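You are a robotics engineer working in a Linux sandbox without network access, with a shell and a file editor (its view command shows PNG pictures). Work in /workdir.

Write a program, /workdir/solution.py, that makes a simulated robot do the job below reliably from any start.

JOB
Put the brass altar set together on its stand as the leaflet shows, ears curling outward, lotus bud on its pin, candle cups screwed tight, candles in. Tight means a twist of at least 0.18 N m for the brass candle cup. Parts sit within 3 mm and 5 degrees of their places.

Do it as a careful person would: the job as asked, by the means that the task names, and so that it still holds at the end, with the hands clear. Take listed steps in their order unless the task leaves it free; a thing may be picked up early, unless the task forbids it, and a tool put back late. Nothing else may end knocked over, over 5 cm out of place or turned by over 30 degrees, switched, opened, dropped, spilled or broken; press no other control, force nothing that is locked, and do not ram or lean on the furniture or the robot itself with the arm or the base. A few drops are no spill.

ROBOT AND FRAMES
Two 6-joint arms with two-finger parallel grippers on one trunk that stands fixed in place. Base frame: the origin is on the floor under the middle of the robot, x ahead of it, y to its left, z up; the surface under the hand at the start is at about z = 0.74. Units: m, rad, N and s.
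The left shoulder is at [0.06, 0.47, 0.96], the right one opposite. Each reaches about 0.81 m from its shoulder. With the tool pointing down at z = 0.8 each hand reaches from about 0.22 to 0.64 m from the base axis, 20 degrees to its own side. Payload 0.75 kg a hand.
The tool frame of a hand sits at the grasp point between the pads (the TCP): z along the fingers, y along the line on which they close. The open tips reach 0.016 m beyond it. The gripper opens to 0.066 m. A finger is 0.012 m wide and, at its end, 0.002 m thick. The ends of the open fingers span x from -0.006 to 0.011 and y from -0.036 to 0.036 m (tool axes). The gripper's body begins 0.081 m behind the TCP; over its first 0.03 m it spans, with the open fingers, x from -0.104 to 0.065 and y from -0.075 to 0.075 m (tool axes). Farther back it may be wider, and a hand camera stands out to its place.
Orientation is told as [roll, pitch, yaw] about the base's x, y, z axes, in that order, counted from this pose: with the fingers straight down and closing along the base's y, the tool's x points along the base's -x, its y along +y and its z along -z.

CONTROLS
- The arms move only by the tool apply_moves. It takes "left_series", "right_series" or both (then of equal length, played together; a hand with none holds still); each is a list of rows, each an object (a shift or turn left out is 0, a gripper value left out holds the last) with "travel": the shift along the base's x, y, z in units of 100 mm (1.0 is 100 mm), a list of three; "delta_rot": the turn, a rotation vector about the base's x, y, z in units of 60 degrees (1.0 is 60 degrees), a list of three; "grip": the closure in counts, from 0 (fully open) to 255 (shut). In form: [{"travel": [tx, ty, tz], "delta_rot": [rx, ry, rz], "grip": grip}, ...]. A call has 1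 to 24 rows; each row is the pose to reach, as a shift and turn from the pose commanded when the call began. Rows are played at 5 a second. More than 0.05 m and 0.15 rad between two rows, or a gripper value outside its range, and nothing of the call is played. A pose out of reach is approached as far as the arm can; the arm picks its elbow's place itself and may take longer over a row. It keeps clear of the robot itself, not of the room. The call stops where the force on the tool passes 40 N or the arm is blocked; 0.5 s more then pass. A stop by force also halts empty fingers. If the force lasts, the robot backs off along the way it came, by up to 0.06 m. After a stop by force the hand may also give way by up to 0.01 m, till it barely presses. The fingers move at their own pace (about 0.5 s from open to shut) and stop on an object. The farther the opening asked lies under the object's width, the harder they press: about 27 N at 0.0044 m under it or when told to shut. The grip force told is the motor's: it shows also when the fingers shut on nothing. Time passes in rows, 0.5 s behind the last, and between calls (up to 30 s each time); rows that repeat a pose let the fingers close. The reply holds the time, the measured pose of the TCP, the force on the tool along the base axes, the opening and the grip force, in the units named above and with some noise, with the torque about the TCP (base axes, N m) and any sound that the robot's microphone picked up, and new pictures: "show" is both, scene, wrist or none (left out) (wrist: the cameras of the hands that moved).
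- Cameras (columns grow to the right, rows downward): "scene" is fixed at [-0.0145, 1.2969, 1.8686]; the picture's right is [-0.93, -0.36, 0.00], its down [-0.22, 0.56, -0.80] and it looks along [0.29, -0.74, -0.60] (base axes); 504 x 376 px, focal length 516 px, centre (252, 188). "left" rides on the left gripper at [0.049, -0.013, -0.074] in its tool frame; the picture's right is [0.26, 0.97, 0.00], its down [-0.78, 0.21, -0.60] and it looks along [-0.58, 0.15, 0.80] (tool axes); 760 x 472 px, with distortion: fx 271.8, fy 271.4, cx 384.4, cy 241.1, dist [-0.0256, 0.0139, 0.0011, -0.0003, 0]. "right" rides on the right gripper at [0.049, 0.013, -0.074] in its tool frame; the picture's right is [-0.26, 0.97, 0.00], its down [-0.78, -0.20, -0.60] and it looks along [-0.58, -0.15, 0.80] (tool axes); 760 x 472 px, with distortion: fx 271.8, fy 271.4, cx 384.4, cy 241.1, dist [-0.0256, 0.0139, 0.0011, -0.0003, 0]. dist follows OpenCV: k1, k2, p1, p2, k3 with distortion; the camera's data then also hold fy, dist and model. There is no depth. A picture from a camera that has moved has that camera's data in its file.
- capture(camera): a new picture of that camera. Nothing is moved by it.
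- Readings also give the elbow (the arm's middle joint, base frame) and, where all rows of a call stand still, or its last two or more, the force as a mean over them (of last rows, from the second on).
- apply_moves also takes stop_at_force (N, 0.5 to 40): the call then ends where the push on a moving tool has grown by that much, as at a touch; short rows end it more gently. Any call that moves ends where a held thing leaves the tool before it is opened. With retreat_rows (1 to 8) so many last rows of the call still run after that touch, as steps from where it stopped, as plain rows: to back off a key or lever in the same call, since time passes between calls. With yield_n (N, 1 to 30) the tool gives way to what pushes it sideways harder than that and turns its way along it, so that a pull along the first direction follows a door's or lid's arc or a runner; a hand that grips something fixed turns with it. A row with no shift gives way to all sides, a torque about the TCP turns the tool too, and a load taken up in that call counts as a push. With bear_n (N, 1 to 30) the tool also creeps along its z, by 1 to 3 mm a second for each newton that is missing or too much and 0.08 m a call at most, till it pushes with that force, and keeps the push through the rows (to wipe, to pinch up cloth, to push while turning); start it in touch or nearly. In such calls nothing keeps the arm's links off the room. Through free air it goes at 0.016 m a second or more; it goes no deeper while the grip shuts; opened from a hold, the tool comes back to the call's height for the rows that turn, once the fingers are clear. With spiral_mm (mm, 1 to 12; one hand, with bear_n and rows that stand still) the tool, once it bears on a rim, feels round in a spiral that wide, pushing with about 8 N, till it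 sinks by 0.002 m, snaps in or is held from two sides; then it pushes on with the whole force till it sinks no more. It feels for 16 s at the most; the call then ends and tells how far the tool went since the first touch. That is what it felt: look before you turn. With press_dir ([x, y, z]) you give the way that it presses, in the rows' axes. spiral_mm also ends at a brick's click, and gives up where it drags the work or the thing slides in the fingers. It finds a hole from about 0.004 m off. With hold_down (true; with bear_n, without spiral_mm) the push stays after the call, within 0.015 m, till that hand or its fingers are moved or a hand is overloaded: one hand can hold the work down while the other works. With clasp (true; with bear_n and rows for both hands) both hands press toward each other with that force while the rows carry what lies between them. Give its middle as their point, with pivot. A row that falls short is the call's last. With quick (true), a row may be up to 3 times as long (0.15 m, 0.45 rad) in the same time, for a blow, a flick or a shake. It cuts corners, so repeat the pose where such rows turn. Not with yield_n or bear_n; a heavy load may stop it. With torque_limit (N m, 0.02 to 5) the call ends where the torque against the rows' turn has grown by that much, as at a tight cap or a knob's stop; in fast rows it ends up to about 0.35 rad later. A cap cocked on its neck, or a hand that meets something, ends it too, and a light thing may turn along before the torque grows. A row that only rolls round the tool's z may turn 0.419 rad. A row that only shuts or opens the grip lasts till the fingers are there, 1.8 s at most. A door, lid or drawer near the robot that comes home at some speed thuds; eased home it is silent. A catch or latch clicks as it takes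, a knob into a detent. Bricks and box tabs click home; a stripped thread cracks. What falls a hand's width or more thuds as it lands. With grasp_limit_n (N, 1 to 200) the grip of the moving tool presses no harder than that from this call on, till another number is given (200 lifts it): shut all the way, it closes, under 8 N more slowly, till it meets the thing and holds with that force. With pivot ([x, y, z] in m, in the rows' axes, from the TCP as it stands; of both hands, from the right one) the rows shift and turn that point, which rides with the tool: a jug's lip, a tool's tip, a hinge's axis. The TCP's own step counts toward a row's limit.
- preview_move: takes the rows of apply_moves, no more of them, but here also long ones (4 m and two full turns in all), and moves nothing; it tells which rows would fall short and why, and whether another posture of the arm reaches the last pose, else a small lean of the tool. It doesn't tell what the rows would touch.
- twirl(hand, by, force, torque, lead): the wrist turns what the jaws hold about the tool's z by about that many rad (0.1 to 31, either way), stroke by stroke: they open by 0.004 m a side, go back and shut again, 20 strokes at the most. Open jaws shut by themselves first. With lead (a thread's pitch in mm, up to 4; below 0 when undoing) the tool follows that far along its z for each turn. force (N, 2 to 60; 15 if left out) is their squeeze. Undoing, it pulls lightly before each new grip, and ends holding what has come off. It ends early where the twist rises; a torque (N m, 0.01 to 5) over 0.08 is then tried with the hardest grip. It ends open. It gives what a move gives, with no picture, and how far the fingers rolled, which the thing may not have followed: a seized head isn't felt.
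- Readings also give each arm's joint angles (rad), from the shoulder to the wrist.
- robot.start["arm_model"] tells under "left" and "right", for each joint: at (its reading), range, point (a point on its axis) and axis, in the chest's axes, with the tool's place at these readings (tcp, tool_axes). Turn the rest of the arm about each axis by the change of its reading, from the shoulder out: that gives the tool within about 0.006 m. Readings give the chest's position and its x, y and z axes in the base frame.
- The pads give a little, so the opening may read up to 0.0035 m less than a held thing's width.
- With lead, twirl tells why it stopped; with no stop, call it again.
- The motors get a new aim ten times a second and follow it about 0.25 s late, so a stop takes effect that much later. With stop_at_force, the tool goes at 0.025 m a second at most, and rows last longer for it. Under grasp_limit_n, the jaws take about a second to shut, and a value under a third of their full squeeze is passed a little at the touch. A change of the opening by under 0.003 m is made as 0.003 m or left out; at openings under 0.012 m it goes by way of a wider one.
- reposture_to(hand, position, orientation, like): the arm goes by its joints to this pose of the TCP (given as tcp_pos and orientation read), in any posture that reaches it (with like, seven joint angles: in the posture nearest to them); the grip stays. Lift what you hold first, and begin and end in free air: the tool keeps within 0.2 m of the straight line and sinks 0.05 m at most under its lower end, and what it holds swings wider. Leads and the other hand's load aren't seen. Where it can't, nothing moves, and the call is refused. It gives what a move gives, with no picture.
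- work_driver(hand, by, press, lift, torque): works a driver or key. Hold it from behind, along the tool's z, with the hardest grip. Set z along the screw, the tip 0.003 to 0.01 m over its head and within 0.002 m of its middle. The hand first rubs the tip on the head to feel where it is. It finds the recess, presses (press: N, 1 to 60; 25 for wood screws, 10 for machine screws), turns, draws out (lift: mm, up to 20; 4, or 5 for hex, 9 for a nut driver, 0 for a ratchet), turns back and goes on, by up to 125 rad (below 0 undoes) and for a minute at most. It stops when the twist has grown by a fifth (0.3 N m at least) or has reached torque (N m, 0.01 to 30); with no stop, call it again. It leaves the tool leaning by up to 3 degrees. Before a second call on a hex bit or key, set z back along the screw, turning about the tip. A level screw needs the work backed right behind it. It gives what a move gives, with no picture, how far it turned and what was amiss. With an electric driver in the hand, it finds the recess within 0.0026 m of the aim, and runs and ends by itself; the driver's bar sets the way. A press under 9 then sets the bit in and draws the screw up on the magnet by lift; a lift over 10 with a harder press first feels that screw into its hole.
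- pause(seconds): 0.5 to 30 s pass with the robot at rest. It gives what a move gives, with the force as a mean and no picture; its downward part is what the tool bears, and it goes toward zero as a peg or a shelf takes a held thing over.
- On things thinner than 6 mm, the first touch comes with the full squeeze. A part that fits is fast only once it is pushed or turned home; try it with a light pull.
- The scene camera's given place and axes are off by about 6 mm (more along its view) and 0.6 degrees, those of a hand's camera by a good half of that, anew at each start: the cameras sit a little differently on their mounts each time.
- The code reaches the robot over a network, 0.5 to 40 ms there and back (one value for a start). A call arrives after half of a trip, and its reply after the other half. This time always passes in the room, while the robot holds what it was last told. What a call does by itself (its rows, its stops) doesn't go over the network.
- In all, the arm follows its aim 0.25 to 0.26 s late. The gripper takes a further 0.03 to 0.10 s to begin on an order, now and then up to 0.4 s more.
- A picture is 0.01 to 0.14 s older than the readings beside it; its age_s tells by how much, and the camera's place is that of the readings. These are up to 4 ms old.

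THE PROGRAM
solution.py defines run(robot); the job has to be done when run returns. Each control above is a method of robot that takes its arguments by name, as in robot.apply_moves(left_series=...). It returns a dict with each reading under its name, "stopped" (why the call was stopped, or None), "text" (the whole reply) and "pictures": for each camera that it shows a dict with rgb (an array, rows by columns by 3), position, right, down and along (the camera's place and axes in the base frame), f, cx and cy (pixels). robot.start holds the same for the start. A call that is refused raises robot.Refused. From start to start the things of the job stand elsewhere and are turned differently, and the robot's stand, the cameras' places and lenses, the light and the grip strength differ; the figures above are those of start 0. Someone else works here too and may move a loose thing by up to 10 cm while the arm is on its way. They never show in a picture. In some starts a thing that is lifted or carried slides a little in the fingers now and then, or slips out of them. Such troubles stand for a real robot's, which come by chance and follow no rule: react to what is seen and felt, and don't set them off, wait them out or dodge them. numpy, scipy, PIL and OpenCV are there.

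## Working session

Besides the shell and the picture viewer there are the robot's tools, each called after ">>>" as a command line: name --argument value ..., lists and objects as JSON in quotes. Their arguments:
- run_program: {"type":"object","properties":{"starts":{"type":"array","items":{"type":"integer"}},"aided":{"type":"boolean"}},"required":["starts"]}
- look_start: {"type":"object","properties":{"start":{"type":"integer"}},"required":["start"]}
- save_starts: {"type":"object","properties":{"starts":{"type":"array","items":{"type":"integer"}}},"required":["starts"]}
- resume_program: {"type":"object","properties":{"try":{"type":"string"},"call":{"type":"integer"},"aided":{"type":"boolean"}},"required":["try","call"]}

Start 0 reads:
t: 0.0
left_tcp_pos: [0.3349, 0.1109, 1.004]
left_orientation: [0.011, 0.011, -0.005]
left_contact_force: [-0.5, -0.7, 0.2]
left_torque: [0.03, 0.0, 0.03]
left_opening: 0.066
left_finger_force: 0.1
left_joint angles: [0.916, 0.339, 0.0, 1.297, 0.002, 1.52, 0.911]
left_elbow: [0.155, 0.346, 1.223]
right_tcp_pos: [0.3222, -0.1433, 1.015]
right_orientation: [-0.01, 0.009, 0.003]
right_contact_force: [-0.3, -0.5, 0.6]
right_torque: [0.02, -0.01, -0.02]
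right_opening: 0.066
right_finger_force: 0.0
right_joint angles: [0.894, 0.216, 0.0, 1.438, 0.002, 1.501, 0.888]
right_elbow: [0.1371, -0.374, 1.2399]
chest position: [-0.0, -0.0002, 0.9599]
chest axes: [[1.0, 0.0, 0.0], [0.0, 1.0, 0.0], [0.0, 0.0, 1.0]]
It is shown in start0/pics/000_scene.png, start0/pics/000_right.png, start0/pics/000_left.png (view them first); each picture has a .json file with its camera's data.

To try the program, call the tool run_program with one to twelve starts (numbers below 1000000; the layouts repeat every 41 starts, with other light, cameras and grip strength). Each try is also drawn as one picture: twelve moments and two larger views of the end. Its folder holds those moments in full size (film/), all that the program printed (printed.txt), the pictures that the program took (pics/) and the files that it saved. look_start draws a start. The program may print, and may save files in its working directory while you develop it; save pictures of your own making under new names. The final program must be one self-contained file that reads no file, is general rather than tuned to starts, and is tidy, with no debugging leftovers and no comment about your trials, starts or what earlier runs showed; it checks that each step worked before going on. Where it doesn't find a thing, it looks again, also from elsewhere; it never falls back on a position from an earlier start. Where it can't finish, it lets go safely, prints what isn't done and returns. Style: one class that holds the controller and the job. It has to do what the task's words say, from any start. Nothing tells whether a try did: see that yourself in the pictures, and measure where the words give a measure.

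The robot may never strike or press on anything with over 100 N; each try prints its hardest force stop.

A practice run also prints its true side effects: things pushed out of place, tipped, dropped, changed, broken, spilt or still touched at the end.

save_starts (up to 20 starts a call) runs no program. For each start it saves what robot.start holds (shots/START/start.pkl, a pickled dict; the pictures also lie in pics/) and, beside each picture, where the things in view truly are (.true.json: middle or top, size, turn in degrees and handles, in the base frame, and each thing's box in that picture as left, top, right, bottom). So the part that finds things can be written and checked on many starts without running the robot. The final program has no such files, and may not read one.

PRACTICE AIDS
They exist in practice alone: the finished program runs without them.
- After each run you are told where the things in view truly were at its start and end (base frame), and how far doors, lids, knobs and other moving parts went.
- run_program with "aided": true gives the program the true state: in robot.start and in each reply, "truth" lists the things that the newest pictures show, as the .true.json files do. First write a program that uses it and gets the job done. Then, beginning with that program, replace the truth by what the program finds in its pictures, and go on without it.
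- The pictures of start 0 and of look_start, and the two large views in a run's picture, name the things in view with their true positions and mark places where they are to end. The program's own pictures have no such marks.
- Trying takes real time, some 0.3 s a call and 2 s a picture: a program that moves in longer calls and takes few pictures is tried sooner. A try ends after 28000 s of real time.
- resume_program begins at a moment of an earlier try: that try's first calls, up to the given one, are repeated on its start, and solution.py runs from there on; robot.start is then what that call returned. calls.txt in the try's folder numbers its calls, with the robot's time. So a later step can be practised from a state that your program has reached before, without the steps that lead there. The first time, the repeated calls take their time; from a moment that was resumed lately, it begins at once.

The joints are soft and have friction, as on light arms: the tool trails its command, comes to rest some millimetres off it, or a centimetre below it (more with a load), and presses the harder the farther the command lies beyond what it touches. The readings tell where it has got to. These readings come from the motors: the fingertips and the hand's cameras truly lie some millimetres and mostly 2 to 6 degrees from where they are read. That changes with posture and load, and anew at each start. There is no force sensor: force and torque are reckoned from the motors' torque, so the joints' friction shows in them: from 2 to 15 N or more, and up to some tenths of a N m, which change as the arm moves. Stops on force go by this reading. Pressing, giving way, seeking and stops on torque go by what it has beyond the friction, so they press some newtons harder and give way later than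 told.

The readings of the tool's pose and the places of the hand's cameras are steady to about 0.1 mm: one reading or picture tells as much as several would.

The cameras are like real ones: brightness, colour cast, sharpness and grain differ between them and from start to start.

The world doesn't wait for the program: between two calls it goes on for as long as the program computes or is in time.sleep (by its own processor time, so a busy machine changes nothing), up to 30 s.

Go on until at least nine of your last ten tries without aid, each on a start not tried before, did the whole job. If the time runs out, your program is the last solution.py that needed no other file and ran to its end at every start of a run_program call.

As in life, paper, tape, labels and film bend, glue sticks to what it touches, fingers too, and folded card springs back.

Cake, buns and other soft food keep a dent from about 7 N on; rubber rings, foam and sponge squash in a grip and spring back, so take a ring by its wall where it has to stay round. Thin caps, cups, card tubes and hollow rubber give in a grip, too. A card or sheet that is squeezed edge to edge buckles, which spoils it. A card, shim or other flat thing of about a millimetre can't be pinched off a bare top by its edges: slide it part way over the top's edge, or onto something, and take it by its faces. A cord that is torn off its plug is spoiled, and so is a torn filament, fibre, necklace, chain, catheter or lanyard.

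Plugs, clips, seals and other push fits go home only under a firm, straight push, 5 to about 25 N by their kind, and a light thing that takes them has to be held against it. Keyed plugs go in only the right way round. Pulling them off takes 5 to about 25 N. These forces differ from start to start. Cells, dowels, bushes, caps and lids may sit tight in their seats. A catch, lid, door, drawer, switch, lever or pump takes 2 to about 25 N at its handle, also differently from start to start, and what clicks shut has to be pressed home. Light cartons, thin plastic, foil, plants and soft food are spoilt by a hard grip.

```bash
cd /workdir; ls -laR . | head -50; cat start0/pics/*.json; nproc; python3 -V; python3 -c "import cv2, scipy, numpy; print(cv2.__version__, scipy.__version__, numpy.__version__)"
```

```text
.:
total 16
drwxr-xr-x  4 agent agent 4096 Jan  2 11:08 .
drwxr-xr-x 22 root  root  4096 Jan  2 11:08 ..
drwxr-xr-x  2 agent agent 4096 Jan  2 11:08 pics
drwxr-xr-x  3 agent agent 4096 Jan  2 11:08 start0

./pics:
total 8
drwxr-xr-x 2 agent agent 4096 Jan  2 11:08 .
drwxr-xr-x 4 agent agent 4096 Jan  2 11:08 ..

./start0:
total 12
drwxr-xr-x 3 agent agent 4096 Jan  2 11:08 .
drwxr-xr-x 4 agent agent 4096 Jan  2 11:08 ..
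drwxr-xr-x 2 agent agent 4096 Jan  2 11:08 pics

./start0/pics:
total 1412
drwxr-xr-x 2 agent agent   4096 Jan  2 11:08 .
drwxr-xr-x 3 agent agent   4096 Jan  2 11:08 ..
-rw-r--r-- 1 agent agent    276 Jan  1  1970 000_left.json
-rw-r--r-- 1 agent agent 535718 Jan  1  1970 000_left.png
-rw-r--r-- 1 agent agent    276 Jan  1  1970 000_right.json
-rw-r--r-- 1 agent agent 566069 Jan  1  1970 000_right.png
-rw-r--r-- 1 agent agent    200 Jan  1  1970 000_scene.json
-rw-r--r-- 1 agent agent 318792 Jan  1  1970 000_scene.png
{"position": [0.2877, 0.0979, 1.0785], "right": [-0.2518, 0.9676, 0.0138], "down": [0.7819, 0.1951, 0.592], "along": [0.5703, 0.1598, -0.8057], "f": 271.8, "cx": 384.4, "cy": 241.1, "fy": 271.4, "dist": [-0.0256, 0.0139, 0.0011, -0.0003, 0], "model": "radial", "age_s": 0.027}{"position": [0.2755, -0.13, 1.0894], "right": [0.251, 0.9679, -0.0109], "down": [0.7817, -0.1961, 0.592], "along": [0.5709, -0.1571, -0.8059], "f": 271.8, "cx": 384.4, "cy": 241.1, "fy": 271.4, "dist": [-0.0256, 0.0139, 0.0011, -0.0003, 0], "model": "radial", "age_s": 0.032}{"position": [-0.0145, 1.2969, 1.8686], "right": [-0.9323, -0.3617, 0.0], "down": [-0.2187, 0.5637, -0.7965], "along": [0.2881, -0.7425, -0.6047], "f": 516.5, "cx": 252.0, "cy": 188.0, "age_s": 0.109}2
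Python 3.13.15
4.12.0 1.16.1 2.3.5
```

View /workdir/start0/pics/000_scene.png

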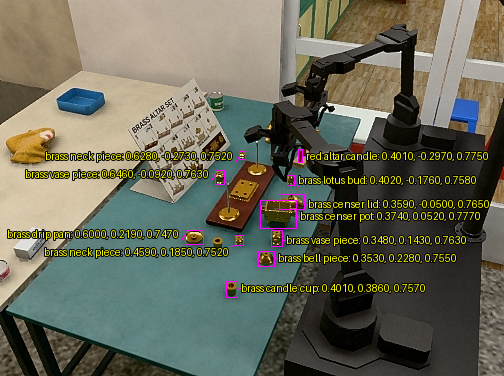

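View /workdir/start0/pics/000_right.png

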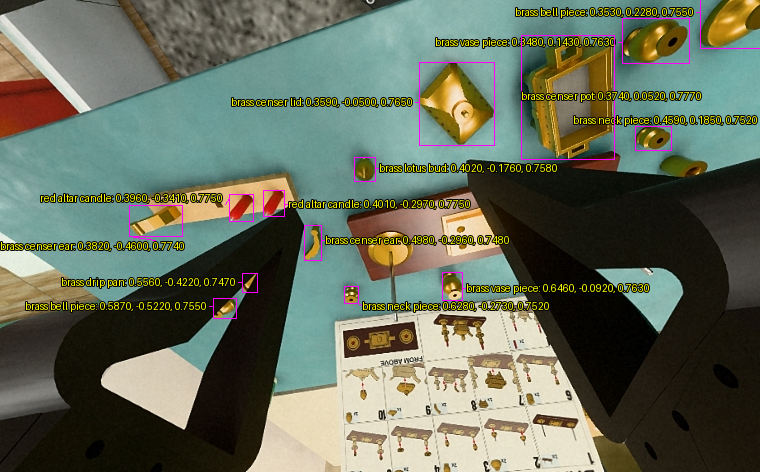

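View /workdir/start0/pics/000_left.png

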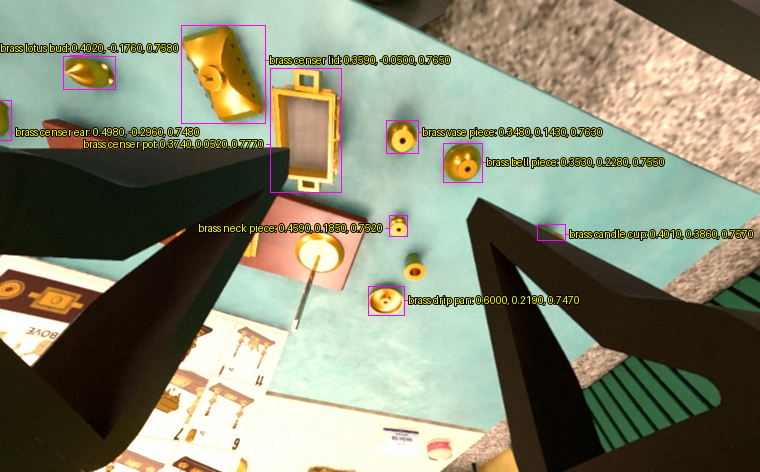

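>>> save_starts --starts '[0,1,2,3,4,5,6,7,8,9,10,11,12,13,14,15,16,17,18,19]'

```text
shots/0: start.pkl, pics/000_scene.true.json, pics/000_right.true.json, pics/000_left.true.json
shots/1: start.pkl, pics/000_scene.true.json, pics/000_right.true.json, pics/000_left.true.json
shots/2: start.pkl, pics/000_scene.true.json, pics/000_right.true.json, pics/000_left.true.json
shots/3: start.pkl, pics/000_scene.true.json, pics/000_right.true.json, pics/000_left.true.json
shots/4: start.pkl, pics/000_scene.true.json, pics/000_right.true.json, pics/000_left.true.json
shots/5: start.pkl, pics/000_scene.true.json, pics/000_right.true.json, pics/000_left.true.json
shots/6: start.pkl, pics/000_scene.true.json, pics/000_right.true.json, pics/000_left.true.json
shots/7: start.pkl, pics/000_scene.true.json, pics/000_right.true.json, pics/000_left.true.json
shots/8: start.pkl, pics/000_scene.true.json, pics/000_right.true.json, pics/000_left.true.json
shots/9: start.pkl, pics/000_scene.true.json, pics/000_right.true.json, pics/000_left.true.json
shots/10: start.pkl, pics/000_scene.true.json, pics/000_right.true.json, pics/000_left.true.json
shots/11: start.pkl, pics/000_scene.true.json, pics/000_right.true.json, pics/000_left.true.json
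shots/12: start.pkl, pics/000_scene.true.json, pics/000_right.true.json, pics/000_left.true.json
shots/13: start.pkl, pics/000_scene.true.json, pics/000_right.true.json, pics/000_left.true.json
shots/14: start.pkl, pics/000_scene.true.json, pics/000_right.true.json, pics/000_left.true.json
shots/15: start.pkl, pics/000_scene.true.json, pics/000_right.true.json, pics/000_left.true.json
shots/16: start.pkl, pics/000_scene.true.json, pics/000_right.true.json, pics/000_left.true.json
shots/17: start.pkl, pics/000_scene.true.json, pics/000_right.true.json, pics/000_left.true.json
shots/18: start.pkl, pics/000_scene.true.json, pics/000_right.true.json, pics/000_left.true.json
shots/19: start.pkl, pics/000_scene.true.json, pics/000_right.true.json, pics/000_left.true.json
```

>>> look_start --start 1

```text
t: 0.0
left_tcp_pos: [0.3263, 0.1338, 1.0126]
left_orientation: [0.011, 0.01, -0.005]
left_contact_force: [0.0, -0.5, -0.8]
left_torque: [-0.03, 0.02, 0.0]
left_opening: 0.0659
left_finger_force: 0.1
left_joint angles: [0.901, 0.253, 0.0, 1.395, 0.002, 1.51, 0.894]
left_elbow: [0.143, 0.366, 1.2351]
right_tcp_pos: [0.3685, -0.1951, 1.0338]
right_orientation: [-0.012, 0.012, 0.003]
right_contact_force: [0.3, 0.2, -1.0]
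right_torque: [0.01, 0.02, -0.02]
right_opening: 0.0659
right_finger_force: 0.1
right_joint angles: [0.728, 0.195, 0.0, 1.405, 0.0, 1.557, 0.723]
right_elbow: [0.147, -0.3921, 1.243]
chest position: [0.0002, 0.0, 0.9599]
chest axes: [[1.0, -0.0004, 0.0], [0.0004, 1.0, 0.0], [0.0, 0.0, 1.0]]
pictures: runs/002_start1/pics/000_scene.png, runs/002_start1/pics/000_right.png, runs/002_start1/pics/000_left.png
```

```bash
cd /workdir; ls -R shots/0 runs; for f in shots/0/pics/*.true.json; do echo $f; cat $f; echo; done; python3 -c "
import pickle
d=pickle.load(open('shots/0/start.pkl','rb'))
for k,v in d.items():
    if k=='pictures':
        for c,p in v.items(): print(c,{a:(b if a!='rgb' else b.shape) for a,b in p.items()})
    else: print(k,v)
"
```

```text
runs:
002_start1

runs/002_start1:
pics

runs/002_start1/pics:
000_left.json
000_left.png
000_right.json
000_right.png
000_scene.json
000_scene.png

shots/0:
pics
start.pkl

shots/0/pics:
000_left.json
000_left.png
000_left.true.json
000_right.json
000_right.png
000_right.true.json
000_scene.json
000_scene.png
000_scene.true.json
shots/0/pics/000_left.true.json
{"time_s": 0.0, "things": [{"name": "brass bell piece", "centre": [0.353, 0.228, 0.755], "size": [0.046, 0.046, 0.03], "yaw": -74.0, "tilt": 0, "foot_top_z": [0.74, 0.77], "box": [443, 143, 482, 182]}, {"name": "brass vase piece", "centre": [0.646, -0.092, 0.763], "size": [0.034, 0.034, 0.045], "yaw": -54.0, "tilt": 0, "foot_top_z": [0.74, 0.785]}, {"name": "brass drip pan", "centre": [0.6, 0.219, 0.747], "size": [0.058, 0.058, 0.015], "yaw": 90.0, "tilt": 0, "foot_top_z": [0.74, 0.755], "box": [368, 286, 404, 315]}, {"name": "brass neck piece", "centre": [0.459, 0.185, 0.752], "size": [0.024, 0.024, 0.024], "yaw": -142.0, "tilt": 0, "foot_top_z": [0.74, 0.764],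 "box": [389, 215, 407, 236]}, {"name": "red altar candle", "centre": [0.401, -0.297, 0.775], "size": [0.013, 0.013, 0.063], "yaw": -97.0, "tilt": 0, "foot_top_z": [0.744, 0.807]}, {"name": "brass censer ear", "centre": [0.498, -0.296, 0.748], "size": [0.036, 0.016, 0.059], "yaw": -154.0, "tilt": 90, "foot_top_z": [0.74, 0.756], "box": [-19, 100, 11, 140]}, {"name": "brass bell piece", "centre": [0.587, -0.522, 0.755], "size": [0.046, 0.046, 0.03], "yaw": 46.0, "tilt": 0, "foot_top_z": [0.74, 0.77]}, {"name": "brass vase piece", "centre": [0.348, 0.143, 0.763], "size": [0.034, 0.034, 0.045], "yaw": 39.0, "tilt": 0, "foot_top_z": [0.74, 0.785], "box": [386, 120, 418, 153]}, {"name": "brass drip pan", "centre": [0.556, -0.422, 0.747], "size": [0.058, 0.058, 0.015], "yaw": 161.0, "tilt": 0, "foot_top_z": [0.74, 0.755]}, {"name": "brass neck piece", "centre": [0.628, -0.273, 0.752], "size": [0.024, 0.024, 0.024], "yaw": 147.0, "tilt": 0, "foot_top_z": [0.74, 0.764]}, {"name": "red altar candle", "centre": [0.396, -0.341, 0.775], "size": [0.013, 0.013, 0.063], "yaw": -97.0, "tilt": 0, "foot_top_z": [0.744, 0.807]}, {"name": "brass censer ear", "centre": [0.382, -0.46, 0.774], "size": [0.036, 0.016, 0.059], "yaw": -97.0, "tilt": 3, "foot_top_z": [0.744, 0.804]}, {"name": "brass censer pot", "centre": [0.374, 0.052, 0.777], "size": [0.114, 0.056, 0.074], "yaw": -167.0, "tilt": 0, "foot_top_z": [0.74, 0.814], "box": [270, 68, 341, 192]}, {"name": "brass censer lid", "centre": [0.359, -0.05, 0.765], "size": [0.08, 0.054, 0.05], "yaw": -147.0, "tilt": 0, "foot_top_z": [0.74, 0.79], "box": [181, 25, 265, 123]}, {"name": "brass lotus bud", "centre": [0.402, -0.176, 0.758], "size": [0.027, 0.027, 0.037], "yaw": 36.0, "tilt": 0, "foot_top_z": [0.74, 0.777], "box": [63, 56, 115, 89]},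 {"name": "brass candle cup", "centre": [0.401, 0.386, 0.757], "size": [0.029, 0.029, 0.034], "yaw": 57.0, "tilt": 0, "foot_top_z": [0.74, 0.774], "box": [537, 224, 565, 240]}]}
shots/0/pics/000_right.true.json
{"time_s": 0.0, "things": [{"name": "brass bell piece", "centre": [0.353, 0.228, 0.755], "size": [0.046, 0.046, 0.03], "yaw": -74.0, "tilt": 0, "foot_top_z": [0.74, 0.77], "box": [700, -13, 788, 48]}, {"name": "brass vase piece", "centre": [0.646, -0.092, 0.763], "size": [0.034, 0.034, 0.045], "yaw": -54.0, "tilt": 0, "foot_top_z": [0.74, 0.785], "box": [442, 272, 462, 300]}, {"name": "brass drip pan", "centre": [0.6, 0.219, 0.747], "size": [0.058, 0.058, 0.015], "yaw": 90.0, "tilt": 0, "foot_top_z": [0.74, 0.755]}, {"name": "brass neck piece", "centre": [0.459, 0.185, 0.752], "size": [0.024, 0.024, 0.024], "yaw": -142.0, "tilt": 0, "foot_top_z": [0.74, 0.764], "box": [635, 126, 671, 150]}, {"name": "red altar candle", "centre": [0.401, -0.297, 0.775], "size": [0.013, 0.013, 0.063], "yaw": -97.0, "tilt": 0, "foot_top_z": [0.744, 0.807], "box": [263, 190, 284, 216]}, {"name": "brass censer ear", "centre": [0.498, -0.296, 0.748], "size": [0.036, 0.016, 0.059], "yaw": -154.0, "tilt": 90, "foot_top_z": [0.74, 0.756], "box": [304, 225, 321, 260]}, {"name": "brass bell piece", "centre": [0.587, -0.522, 0.755], "size": [0.046, 0.046, 0.03], "yaw": 46.0, "tilt": 0, "foot_top_z": [0.74, 0.77], "box": [213, 298, 236, 318]}, {"name": "brass vase piece", "centre": [0.348, 0.143, 0.763], "size": [0.034, 0.034, 0.045], "yaw": 39.0, "tilt": 0, "foot_top_z": [0.74, 0.785], "box": [622, 18, 689, 63]}, {"name": "brass drip pan", "centre": [0.556, -0.422, 0.747], "size": [0.058, 0.058, 0.015], "yaw": 161.0, "tilt": 0, "foot_top_z": [0.74, 0.755], "box": [242, 273, 257, 292]}, {"name":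 "brass neck piece", "centre": [0.628, -0.273, 0.752], "size": [0.024, 0.024, 0.024], "yaw": 147.0, "tilt": 0, "foot_top_z": [0.74, 0.764], "box": [344, 286, 358, 303]}, {"name": "red altar candle", "centre": [0.396, -0.341, 0.775], "size": [0.013, 0.013, 0.063], "yaw": -97.0, "tilt": 0, "foot_top_z": [0.744, 0.807], "box": [229, 194, 253, 221]}, {"name": "brass censer ear", "centre": [0.382, -0.46, 0.774], "size": [0.036, 0.016, 0.059], "yaw": -97.0, "tilt": 3, "foot_top_z": [0.744, 0.804], "box": [129, 205, 182, 236]}, {"name": "brass censer pot", "centre": [0.374, 0.052, 0.777], "size": [0.114, 0.056, 0.074], "yaw": -167.0, "tilt": 0, "foot_top_z": [0.74, 0.814], "box": [521, 35, 614, 159]}, {"name": "brass censer lid", "centre": [0.359, -0.05, 0.765], "size": [0.08, 0.054, 0.05], "yaw": -147.0, "tilt": 0, "foot_top_z": [0.74, 0.79], "box": [419, 62, 494, 145]}, {"name": "brass lotus bud", "centre": [0.402, -0.176, 0.758], "size": [0.027, 0.027, 0.037], "yaw": 36.0, "tilt": 0, "foot_top_z": [0.74, 0.777], "box": [354, 157, 375, 181]}, {"name": "brass candle cup", "centre": [0.401, 0.386, 0.757], "size": [0.029, 0.029, 0.034], "yaw": 57.0, "tilt": 0, "foot_top_z": [0.74, 0.774]}]}
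shots/0/pics/000_scene.true.json
{"time_s": 0.0, "things": [{"name": "brass bell piece", "centre": [0.353, 0.228, 0.755], "size": [0.046, 0.046, 0.03], "yaw": -74.0, "tilt": 0, "foot_top_z": [0.74, 0.77], "box": [258, 251, 274, 266]}, {"name": "brass vase piece", "centre": [0.646, -0.092, 0.763], "size": [0.034, 0.034, 0.045], "yaw": -54.0, "tilt": 0, "foot_top_z": [0.74, 0.785], "box": [215, 170, 224, 184]}, {"name": "brass drip pan", "centre": [0.6, 0.219, 0.747], "size": [0.058, 0.058, 0.015], "yaw": 90.0, "tilt": 0, "foot_top_z": [0.74, 0.755], "box": [185, 230, 203, 244]}, {"name": "brass neck piece", "centre": [0.459, 0.185, 0.752], "size": [0.024, 0.024, 0.024], "yaw": -142.0, "tilt": 0, "foot_top_z": [0.74, 0.764], "box": [235, 235, 243, 245]}, {"name": "red altar candle", "centre": [0.401, -0.297, 0.775], "size": [0.013, 0.013, 0.063], "yaw": -97.0, "tilt": 0, "foot_top_z": [0.744, 0.807], "box": [298, 149, 302, 162]}, {"name": "brass censer ear", "centre": [0.498, -0.296, 0.748], "size": [0.036, 0.016, 0.059], "yaw": -154.0, "tilt": 90, "foot_top_z": [0.74, 0.756]}, {"name": "brass bell piece", "centre": [0.587, -0.522, 0.755], "size": [0.046, 0.046, 0.03], "yaw": 46.0, "tilt": 0, "foot_top_z": [0.74, 0.77]}, {"name": "brass vase piece", "centre": [0.348, 0.143, 0.763], "size": [0.034, 0.034, 0.045], "yaw": 39.0, "tilt": 0, "foot_top_z": [0.74, 0.785], "box": [271, 230, 282, 246]}, {"name": "brass drip pan", "centre": [0.556, -0.422, 0.747], "size": [0.058, 0.058, 0.015], "yaw": 161.0, "tilt": 0, "foot_top_z": [0.74, 0.755]}, {"name": "brass neck piece", "centre": [0.628, -0.273, 0.752], "size": [0.024, 0.024, 0.024], "yaw": 147.0, "tilt": 0, "foot_top_z": [0.74, 0.764], "box": [239, 151, 245, 159]}, {"name": "red altar candle", "centre": [0.396, -0.341, 0.775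], "size": [0.013, 0.013, 0.063], "yaw": -97.0, "tilt": 0, "foot_top_z": [0.744, 0.807]}, {"name": "brass censer ear", "centre": [0.382, -0.46, 0.774], "size": [0.036, 0.016, 0.059], "yaw": -97.0, "tilt": 3, "foot_top_z": [0.744, 0.804]}, {"name": "brass censer pot", "centre": [0.374, 0.052, 0.777], "size": [0.114, 0.056, 0.074], "yaw": -167.0, "tilt": 0, "foot_top_z": [0.74, 0.814], "box": [260, 200, 296, 228]}, {"name": "brass censer lid", "centre": [0.359, -0.05, 0.765], "size": [0.08, 0.054, 0.05], "yaw": -147.0, "tilt": 0, "foot_top_z": [0.74, 0.79], "box": [279, 194, 304, 209]}, {"name": "brass lotus bud", "centre": [0.402, -0.176, 0.758], "size": [0.027, 0.027, 0.037], "yaw": 36.0, "tilt": 0, "foot_top_z": [0.74, 0.777], "box": [287, 175, 294, 185]}, {"name": "brass candle cup", "centre": [0.401, 0.386, 0.757], "size": [0.029, 0.029, 0.034], "yaw": 57.0, "tilt": 0, "foot_top_z": [0.74, 0.774], "box": [226, 281, 237, 297]}]}
stopped None
text t: 0.0
left_tcp_pos: [0.3349, 0.1109, 1.004]
left_orientation: [0.011, 0.011, -0.005]
left_contact_force: [-0.5, -0.7, 0.2]
left_torque: [0.03, 0.0, 0.03]
left_opening: 0.066
left_finger_force: 0.1
left_joint angles: [0.916, 0.339, 0.0, 1.297, 0.002, 1.52, 0.911]
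left_elbow: [0.155, 0.346, 1.223]
right_tcp_pos: [0.3222, -0.1433, 1.015]
right_orientation: [-0.01, 0.009, 0.003]
right_contact_force: [-0.3, -0.5, 0.6]
right_torque: [0.02, -0.01, -0.02]
right_opening: 0.066
right_finger_force: 0.0
right_joint angles: [0.894, 0.216, 0.0, 1.438, 0.002, 1.501, 0.888]
right_elbow: [0.1371, -0.374, 1.2399]
chest position: [-0.0, -0.0002, 0.9599]
chest axes: [[1.0, 0.0, 0.0], [0.0, 1.0, 0.0], [0.0, 0.0, 1.0]]
t 0.0
left_tcp_pos [0.3349, 0.1109, 1.004]
left_orientation [0.011, 0.011, -0.005]
left_contact_force [-0.5, -0.7, 0.2]
left_torque [0.03, 0.0, 0.03]
left_opening 0.066
left_finger_force 0.1
left_joint angles [0.916, 0.339, 0.0, 1.297, 0.002, 1.52, 0.911]
left_elbow [0.155, 0.346, 1.223]
right_tcp_pos [0.3222, -0.1433, 1.015]
right_orientation [-0.01, 0.009, 0.003]
right_contact_force [-0.3, -0.5, 0.6]
right_torque [0.02, -0.01, -0.02]
right_opening 0.066
right_finger_force 0.0
right_joint angles [0.894, 0.216, 0.0, 1.438, 0.002, 1.501, 0.888]
right_elbow [0.1371, -0.374, 1.2399]
chest position [-0.0, -0.0002, 0.9599]
chest axes [[1.0, 0.0, 0.0], [0.0, 1.0, 0.0], [0.0, 0.0, 1.0]]
scene {'position': array([-0.0145,  1.2969,  1.8686]), 'right': array([-0.9323, -0.3617,  0.    ]), 'down': array([-0.2187,  0.5637, -0.7965]), 'along': array([ 0.2881, -0.7425, -0.6047]), 'f': 516.5, 'cx': 252.0, 'cy': 188.0, 'age_s': 0.109, 'rgb': (376, 504, 3)}
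right {'position': array([ 0.2755, -0.13  ,  1.0894]), 'right': array([ 0.251 ,  0.9679, -0.0109]), 'down': array([ 0.7817, -0.1961,  0.592 ]), 'along': array([ 0.5709, -0.1571, -0.8059]), 'f': 271.8, 'cx': 384.4, 'cy': 241.1, 'fy': 271.4, 'dist': array([-0.0256,  0.0139,  0.0011, -0.0003,  0.    ]), 'model': 'radial', 'age_s': 0.032, 'rgb': (472, 760, 3)}
left {'position': array([0.2877, 0.0979, 1.0785]), 'right': array([-0.2518,  0.9676,  0.0138]), 'down': array([0.7819, 0.1951, 0.592 ]), 'along': array([ 0.5703,  0.1598, -0.8057]), 'f': 271.8, 'cx': 384.4, 'cy': 241.1, 'fy': 271.4, 'dist': array([-0.0256,  0.0139,  0.0011, -0.0003,  0.    ]), 'model': 'radial', 'age_s': 0.027, 'rgb': (472, 760, 3)}
arm_model {'left': {'at': [0.917, 0.33859, 0.0, 1.29748, 0.00209, 1.52036, 0.91124], 'range': [[-3.05433, 3.05433], [-1.81514, 1.22173], [0.0, 0.0], [0.03491, 3.10669], [-3.05433, 3.05433], [-1.8326, 2.19911], [-3.05433, 3.05433]], 'point': [[0.06, 0.47, -0.0481], [0.06, 0.47, 0.0], [0.06, 0.47, 0.0], [0.1548, 0.3463, 0.2632], [0.2762, 0.1879, 0.2501], [0.3369, 0.1087, 0.2436], [0.3357, 0.1098, 0.1389]], 'axis': [[0.0, 0.0, -1.0], [0.7938, 0.6082, 0.0], [0.0, 0.0, 0.0], [0.7938, 0.6082, 0.0], [-0.6069, 0.7921, 0.0653], [0.7937, 0.6083, -0.0021], [0.0107, -0.0106, 0.9999]], 'slides': [False, False, False, False, False, False, False], 'tcp': [0.3348, 0.1108, 0.0439], 'tool_axes': [[-0.9999, 0.0048, 0.01], [0.0049, 0.9999, 0.0105], [-0.01, 0.0106, -0.9999]]}, 'right': {'at': [0.89396, 0.21712, 0.0, 1.43815, 0.00157, 1.50063, 0.88872], 'range': [[-3.05433, 3.05433], [-1.81514, 1.22173], [0.0, 0.0], [0.03491, 3.10669], [-3.05433, 3.05433], [-1.8326, 2.19911], [-3.05433, 3.05433]], 'point': [[0.06, -0.47, -0.048], [0.06, -0.47, 0.0], [0.06, -0.47, 0.0], [0.1369, -0.3743, 0.2801],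 [0.2617, -0.2189, 0.2632], [0.3241, -0.1412, 0.2548], [0.3231, -0.1423, 0.1501]], 'axis': [[0.0, 0.0, 1.0], [-0.7796, 0.6263, 0.0], [0.0, 0.0, 0.0], [-0.7796, 0.6263, 0.0], [0.6241, 0.7768, -0.0844], [-0.7795, 0.6264, 0.0016], [-0.0103, -0.0103, -0.9999]], 'slides': [False, False, False, False, False, False, False], 'tcp': [0.3222, -0.1433, 0.0551], 'tool_axes': [[-0.9999, -0.0043, 0.0095], [-0.0044, 0.9999, -0.0102], [-0.0095, -0.0103, -0.9999]]}}
```

View /workdir/runs/002_start1/pics/000_scene.png

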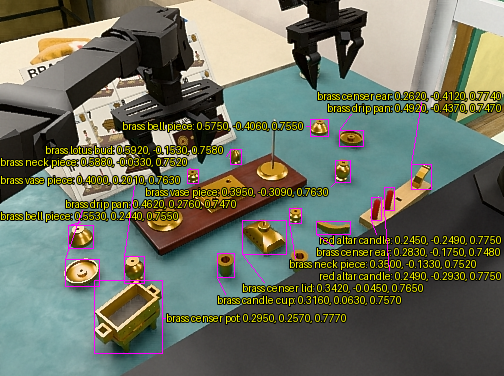

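View /workdir/runs/002_start1/pics/000_right.png

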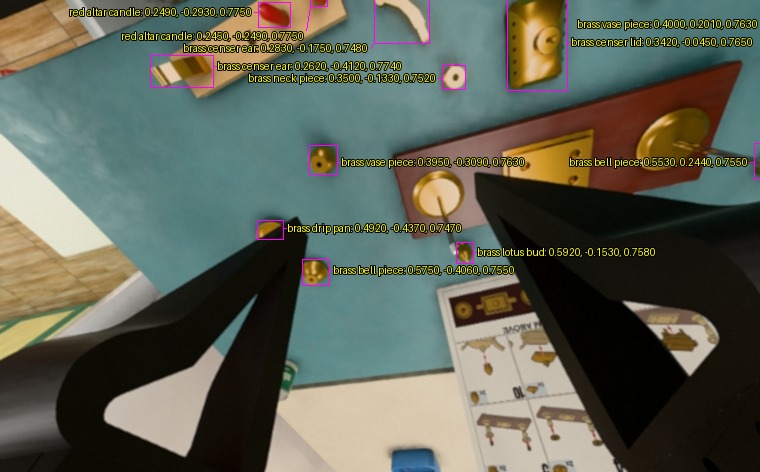

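View /workdir/runs/002_start1/pics/000_left.png

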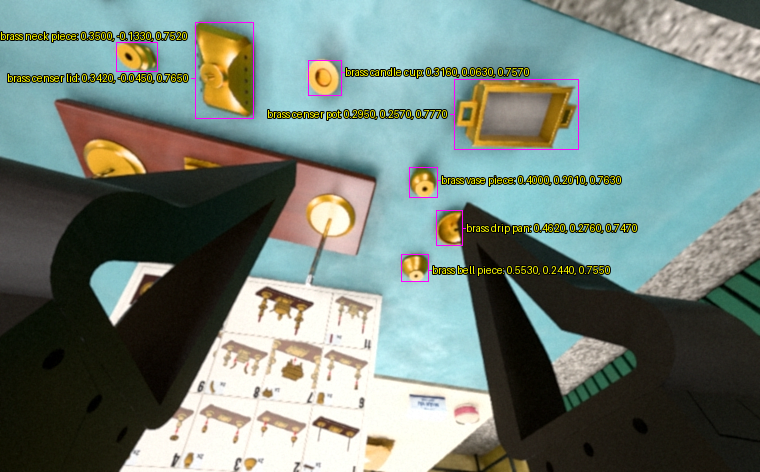

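>>> save_starts --starts '[20,21,22,23,24,25,26,27,28,29,30,31,32,33,34,35,36,37,38,39]'

```text
shots/20: start.pkl, pics/000_scene.true.json, pics/000_right.true.json, pics/000_left.true.json
shots/21: start.pkl, pics/000_scene.true.json, pics/000_right.true.json, pics/000_left.true.json
shots/22: start.pkl, pics/000_scene.true.json, pics/000_right.true.json, pics/000_left.true.json
shots/23: start.pkl, pics/000_scene.true.json, pics/000_right.true.json, pics/000_left.true.json
shots/24: start.pkl, pics/000_scene.true.json, pics/000_right.true.json, pics/000_left.true.json
shots/25: start.pkl, pics/000_scene.true.json, pics/000_right.true.json, pics/000_left.true.json
shots/26: start.pkl, pics/000_scene.true.json, pics/000_right.true.json, pics/000_left.true.json
shots/27: start.pkl, pics/000_scene.true.json, pics/000_right.true.json, pics/000_left.true.json
shots/28: start.pkl, pics/000_scene.true.json, pics/000_right.true.json, pics/000_left.true.json
shots/29: start.pkl, pics/000_scene.true.json, pics/000_right.true.json, pics/000_left.true.json
shots/30: start.pkl, pics/000_scene.true.json, pics/000_right.true.json, pics/000_left.true.json
shots/31: start.pkl, pics/000_scene.true.json, pics/000_right.true.json, pics/000_left.true.json
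shots/32: start.pkl, pics/000_scene.true.json, pics/000_right.true.json, pics/000_left.true.json
shots/33: start.pkl, pics/000_scene.true.json, pics/000_right.true.json, pics/000_left.true.json
shots/34: start.pkl, pics/000_scene.true.json, pics/000_right.true.json, pics/000_left.true.json
shots/35: start.pkl, pics/000_scene.true.json, pics/000_right.true.json, pics/000_left.true.json
shots/36: start.pkl, pics/000_scene.true.json, pics/000_right.true.json, pics/000_left.true.json
shots/37: start.pkl, pics/000_scene.true.json, pics/000_right.true.json, pics/000_left.true.json
shots/38: start.pkl, pics/000_scene.true.json, pics/000_right.true.json, pics/000_left.true.json
shots/39: start.pkl, pics/000_scene.true.json, pics/000_right.true.json, pics/000_left.true.json
```

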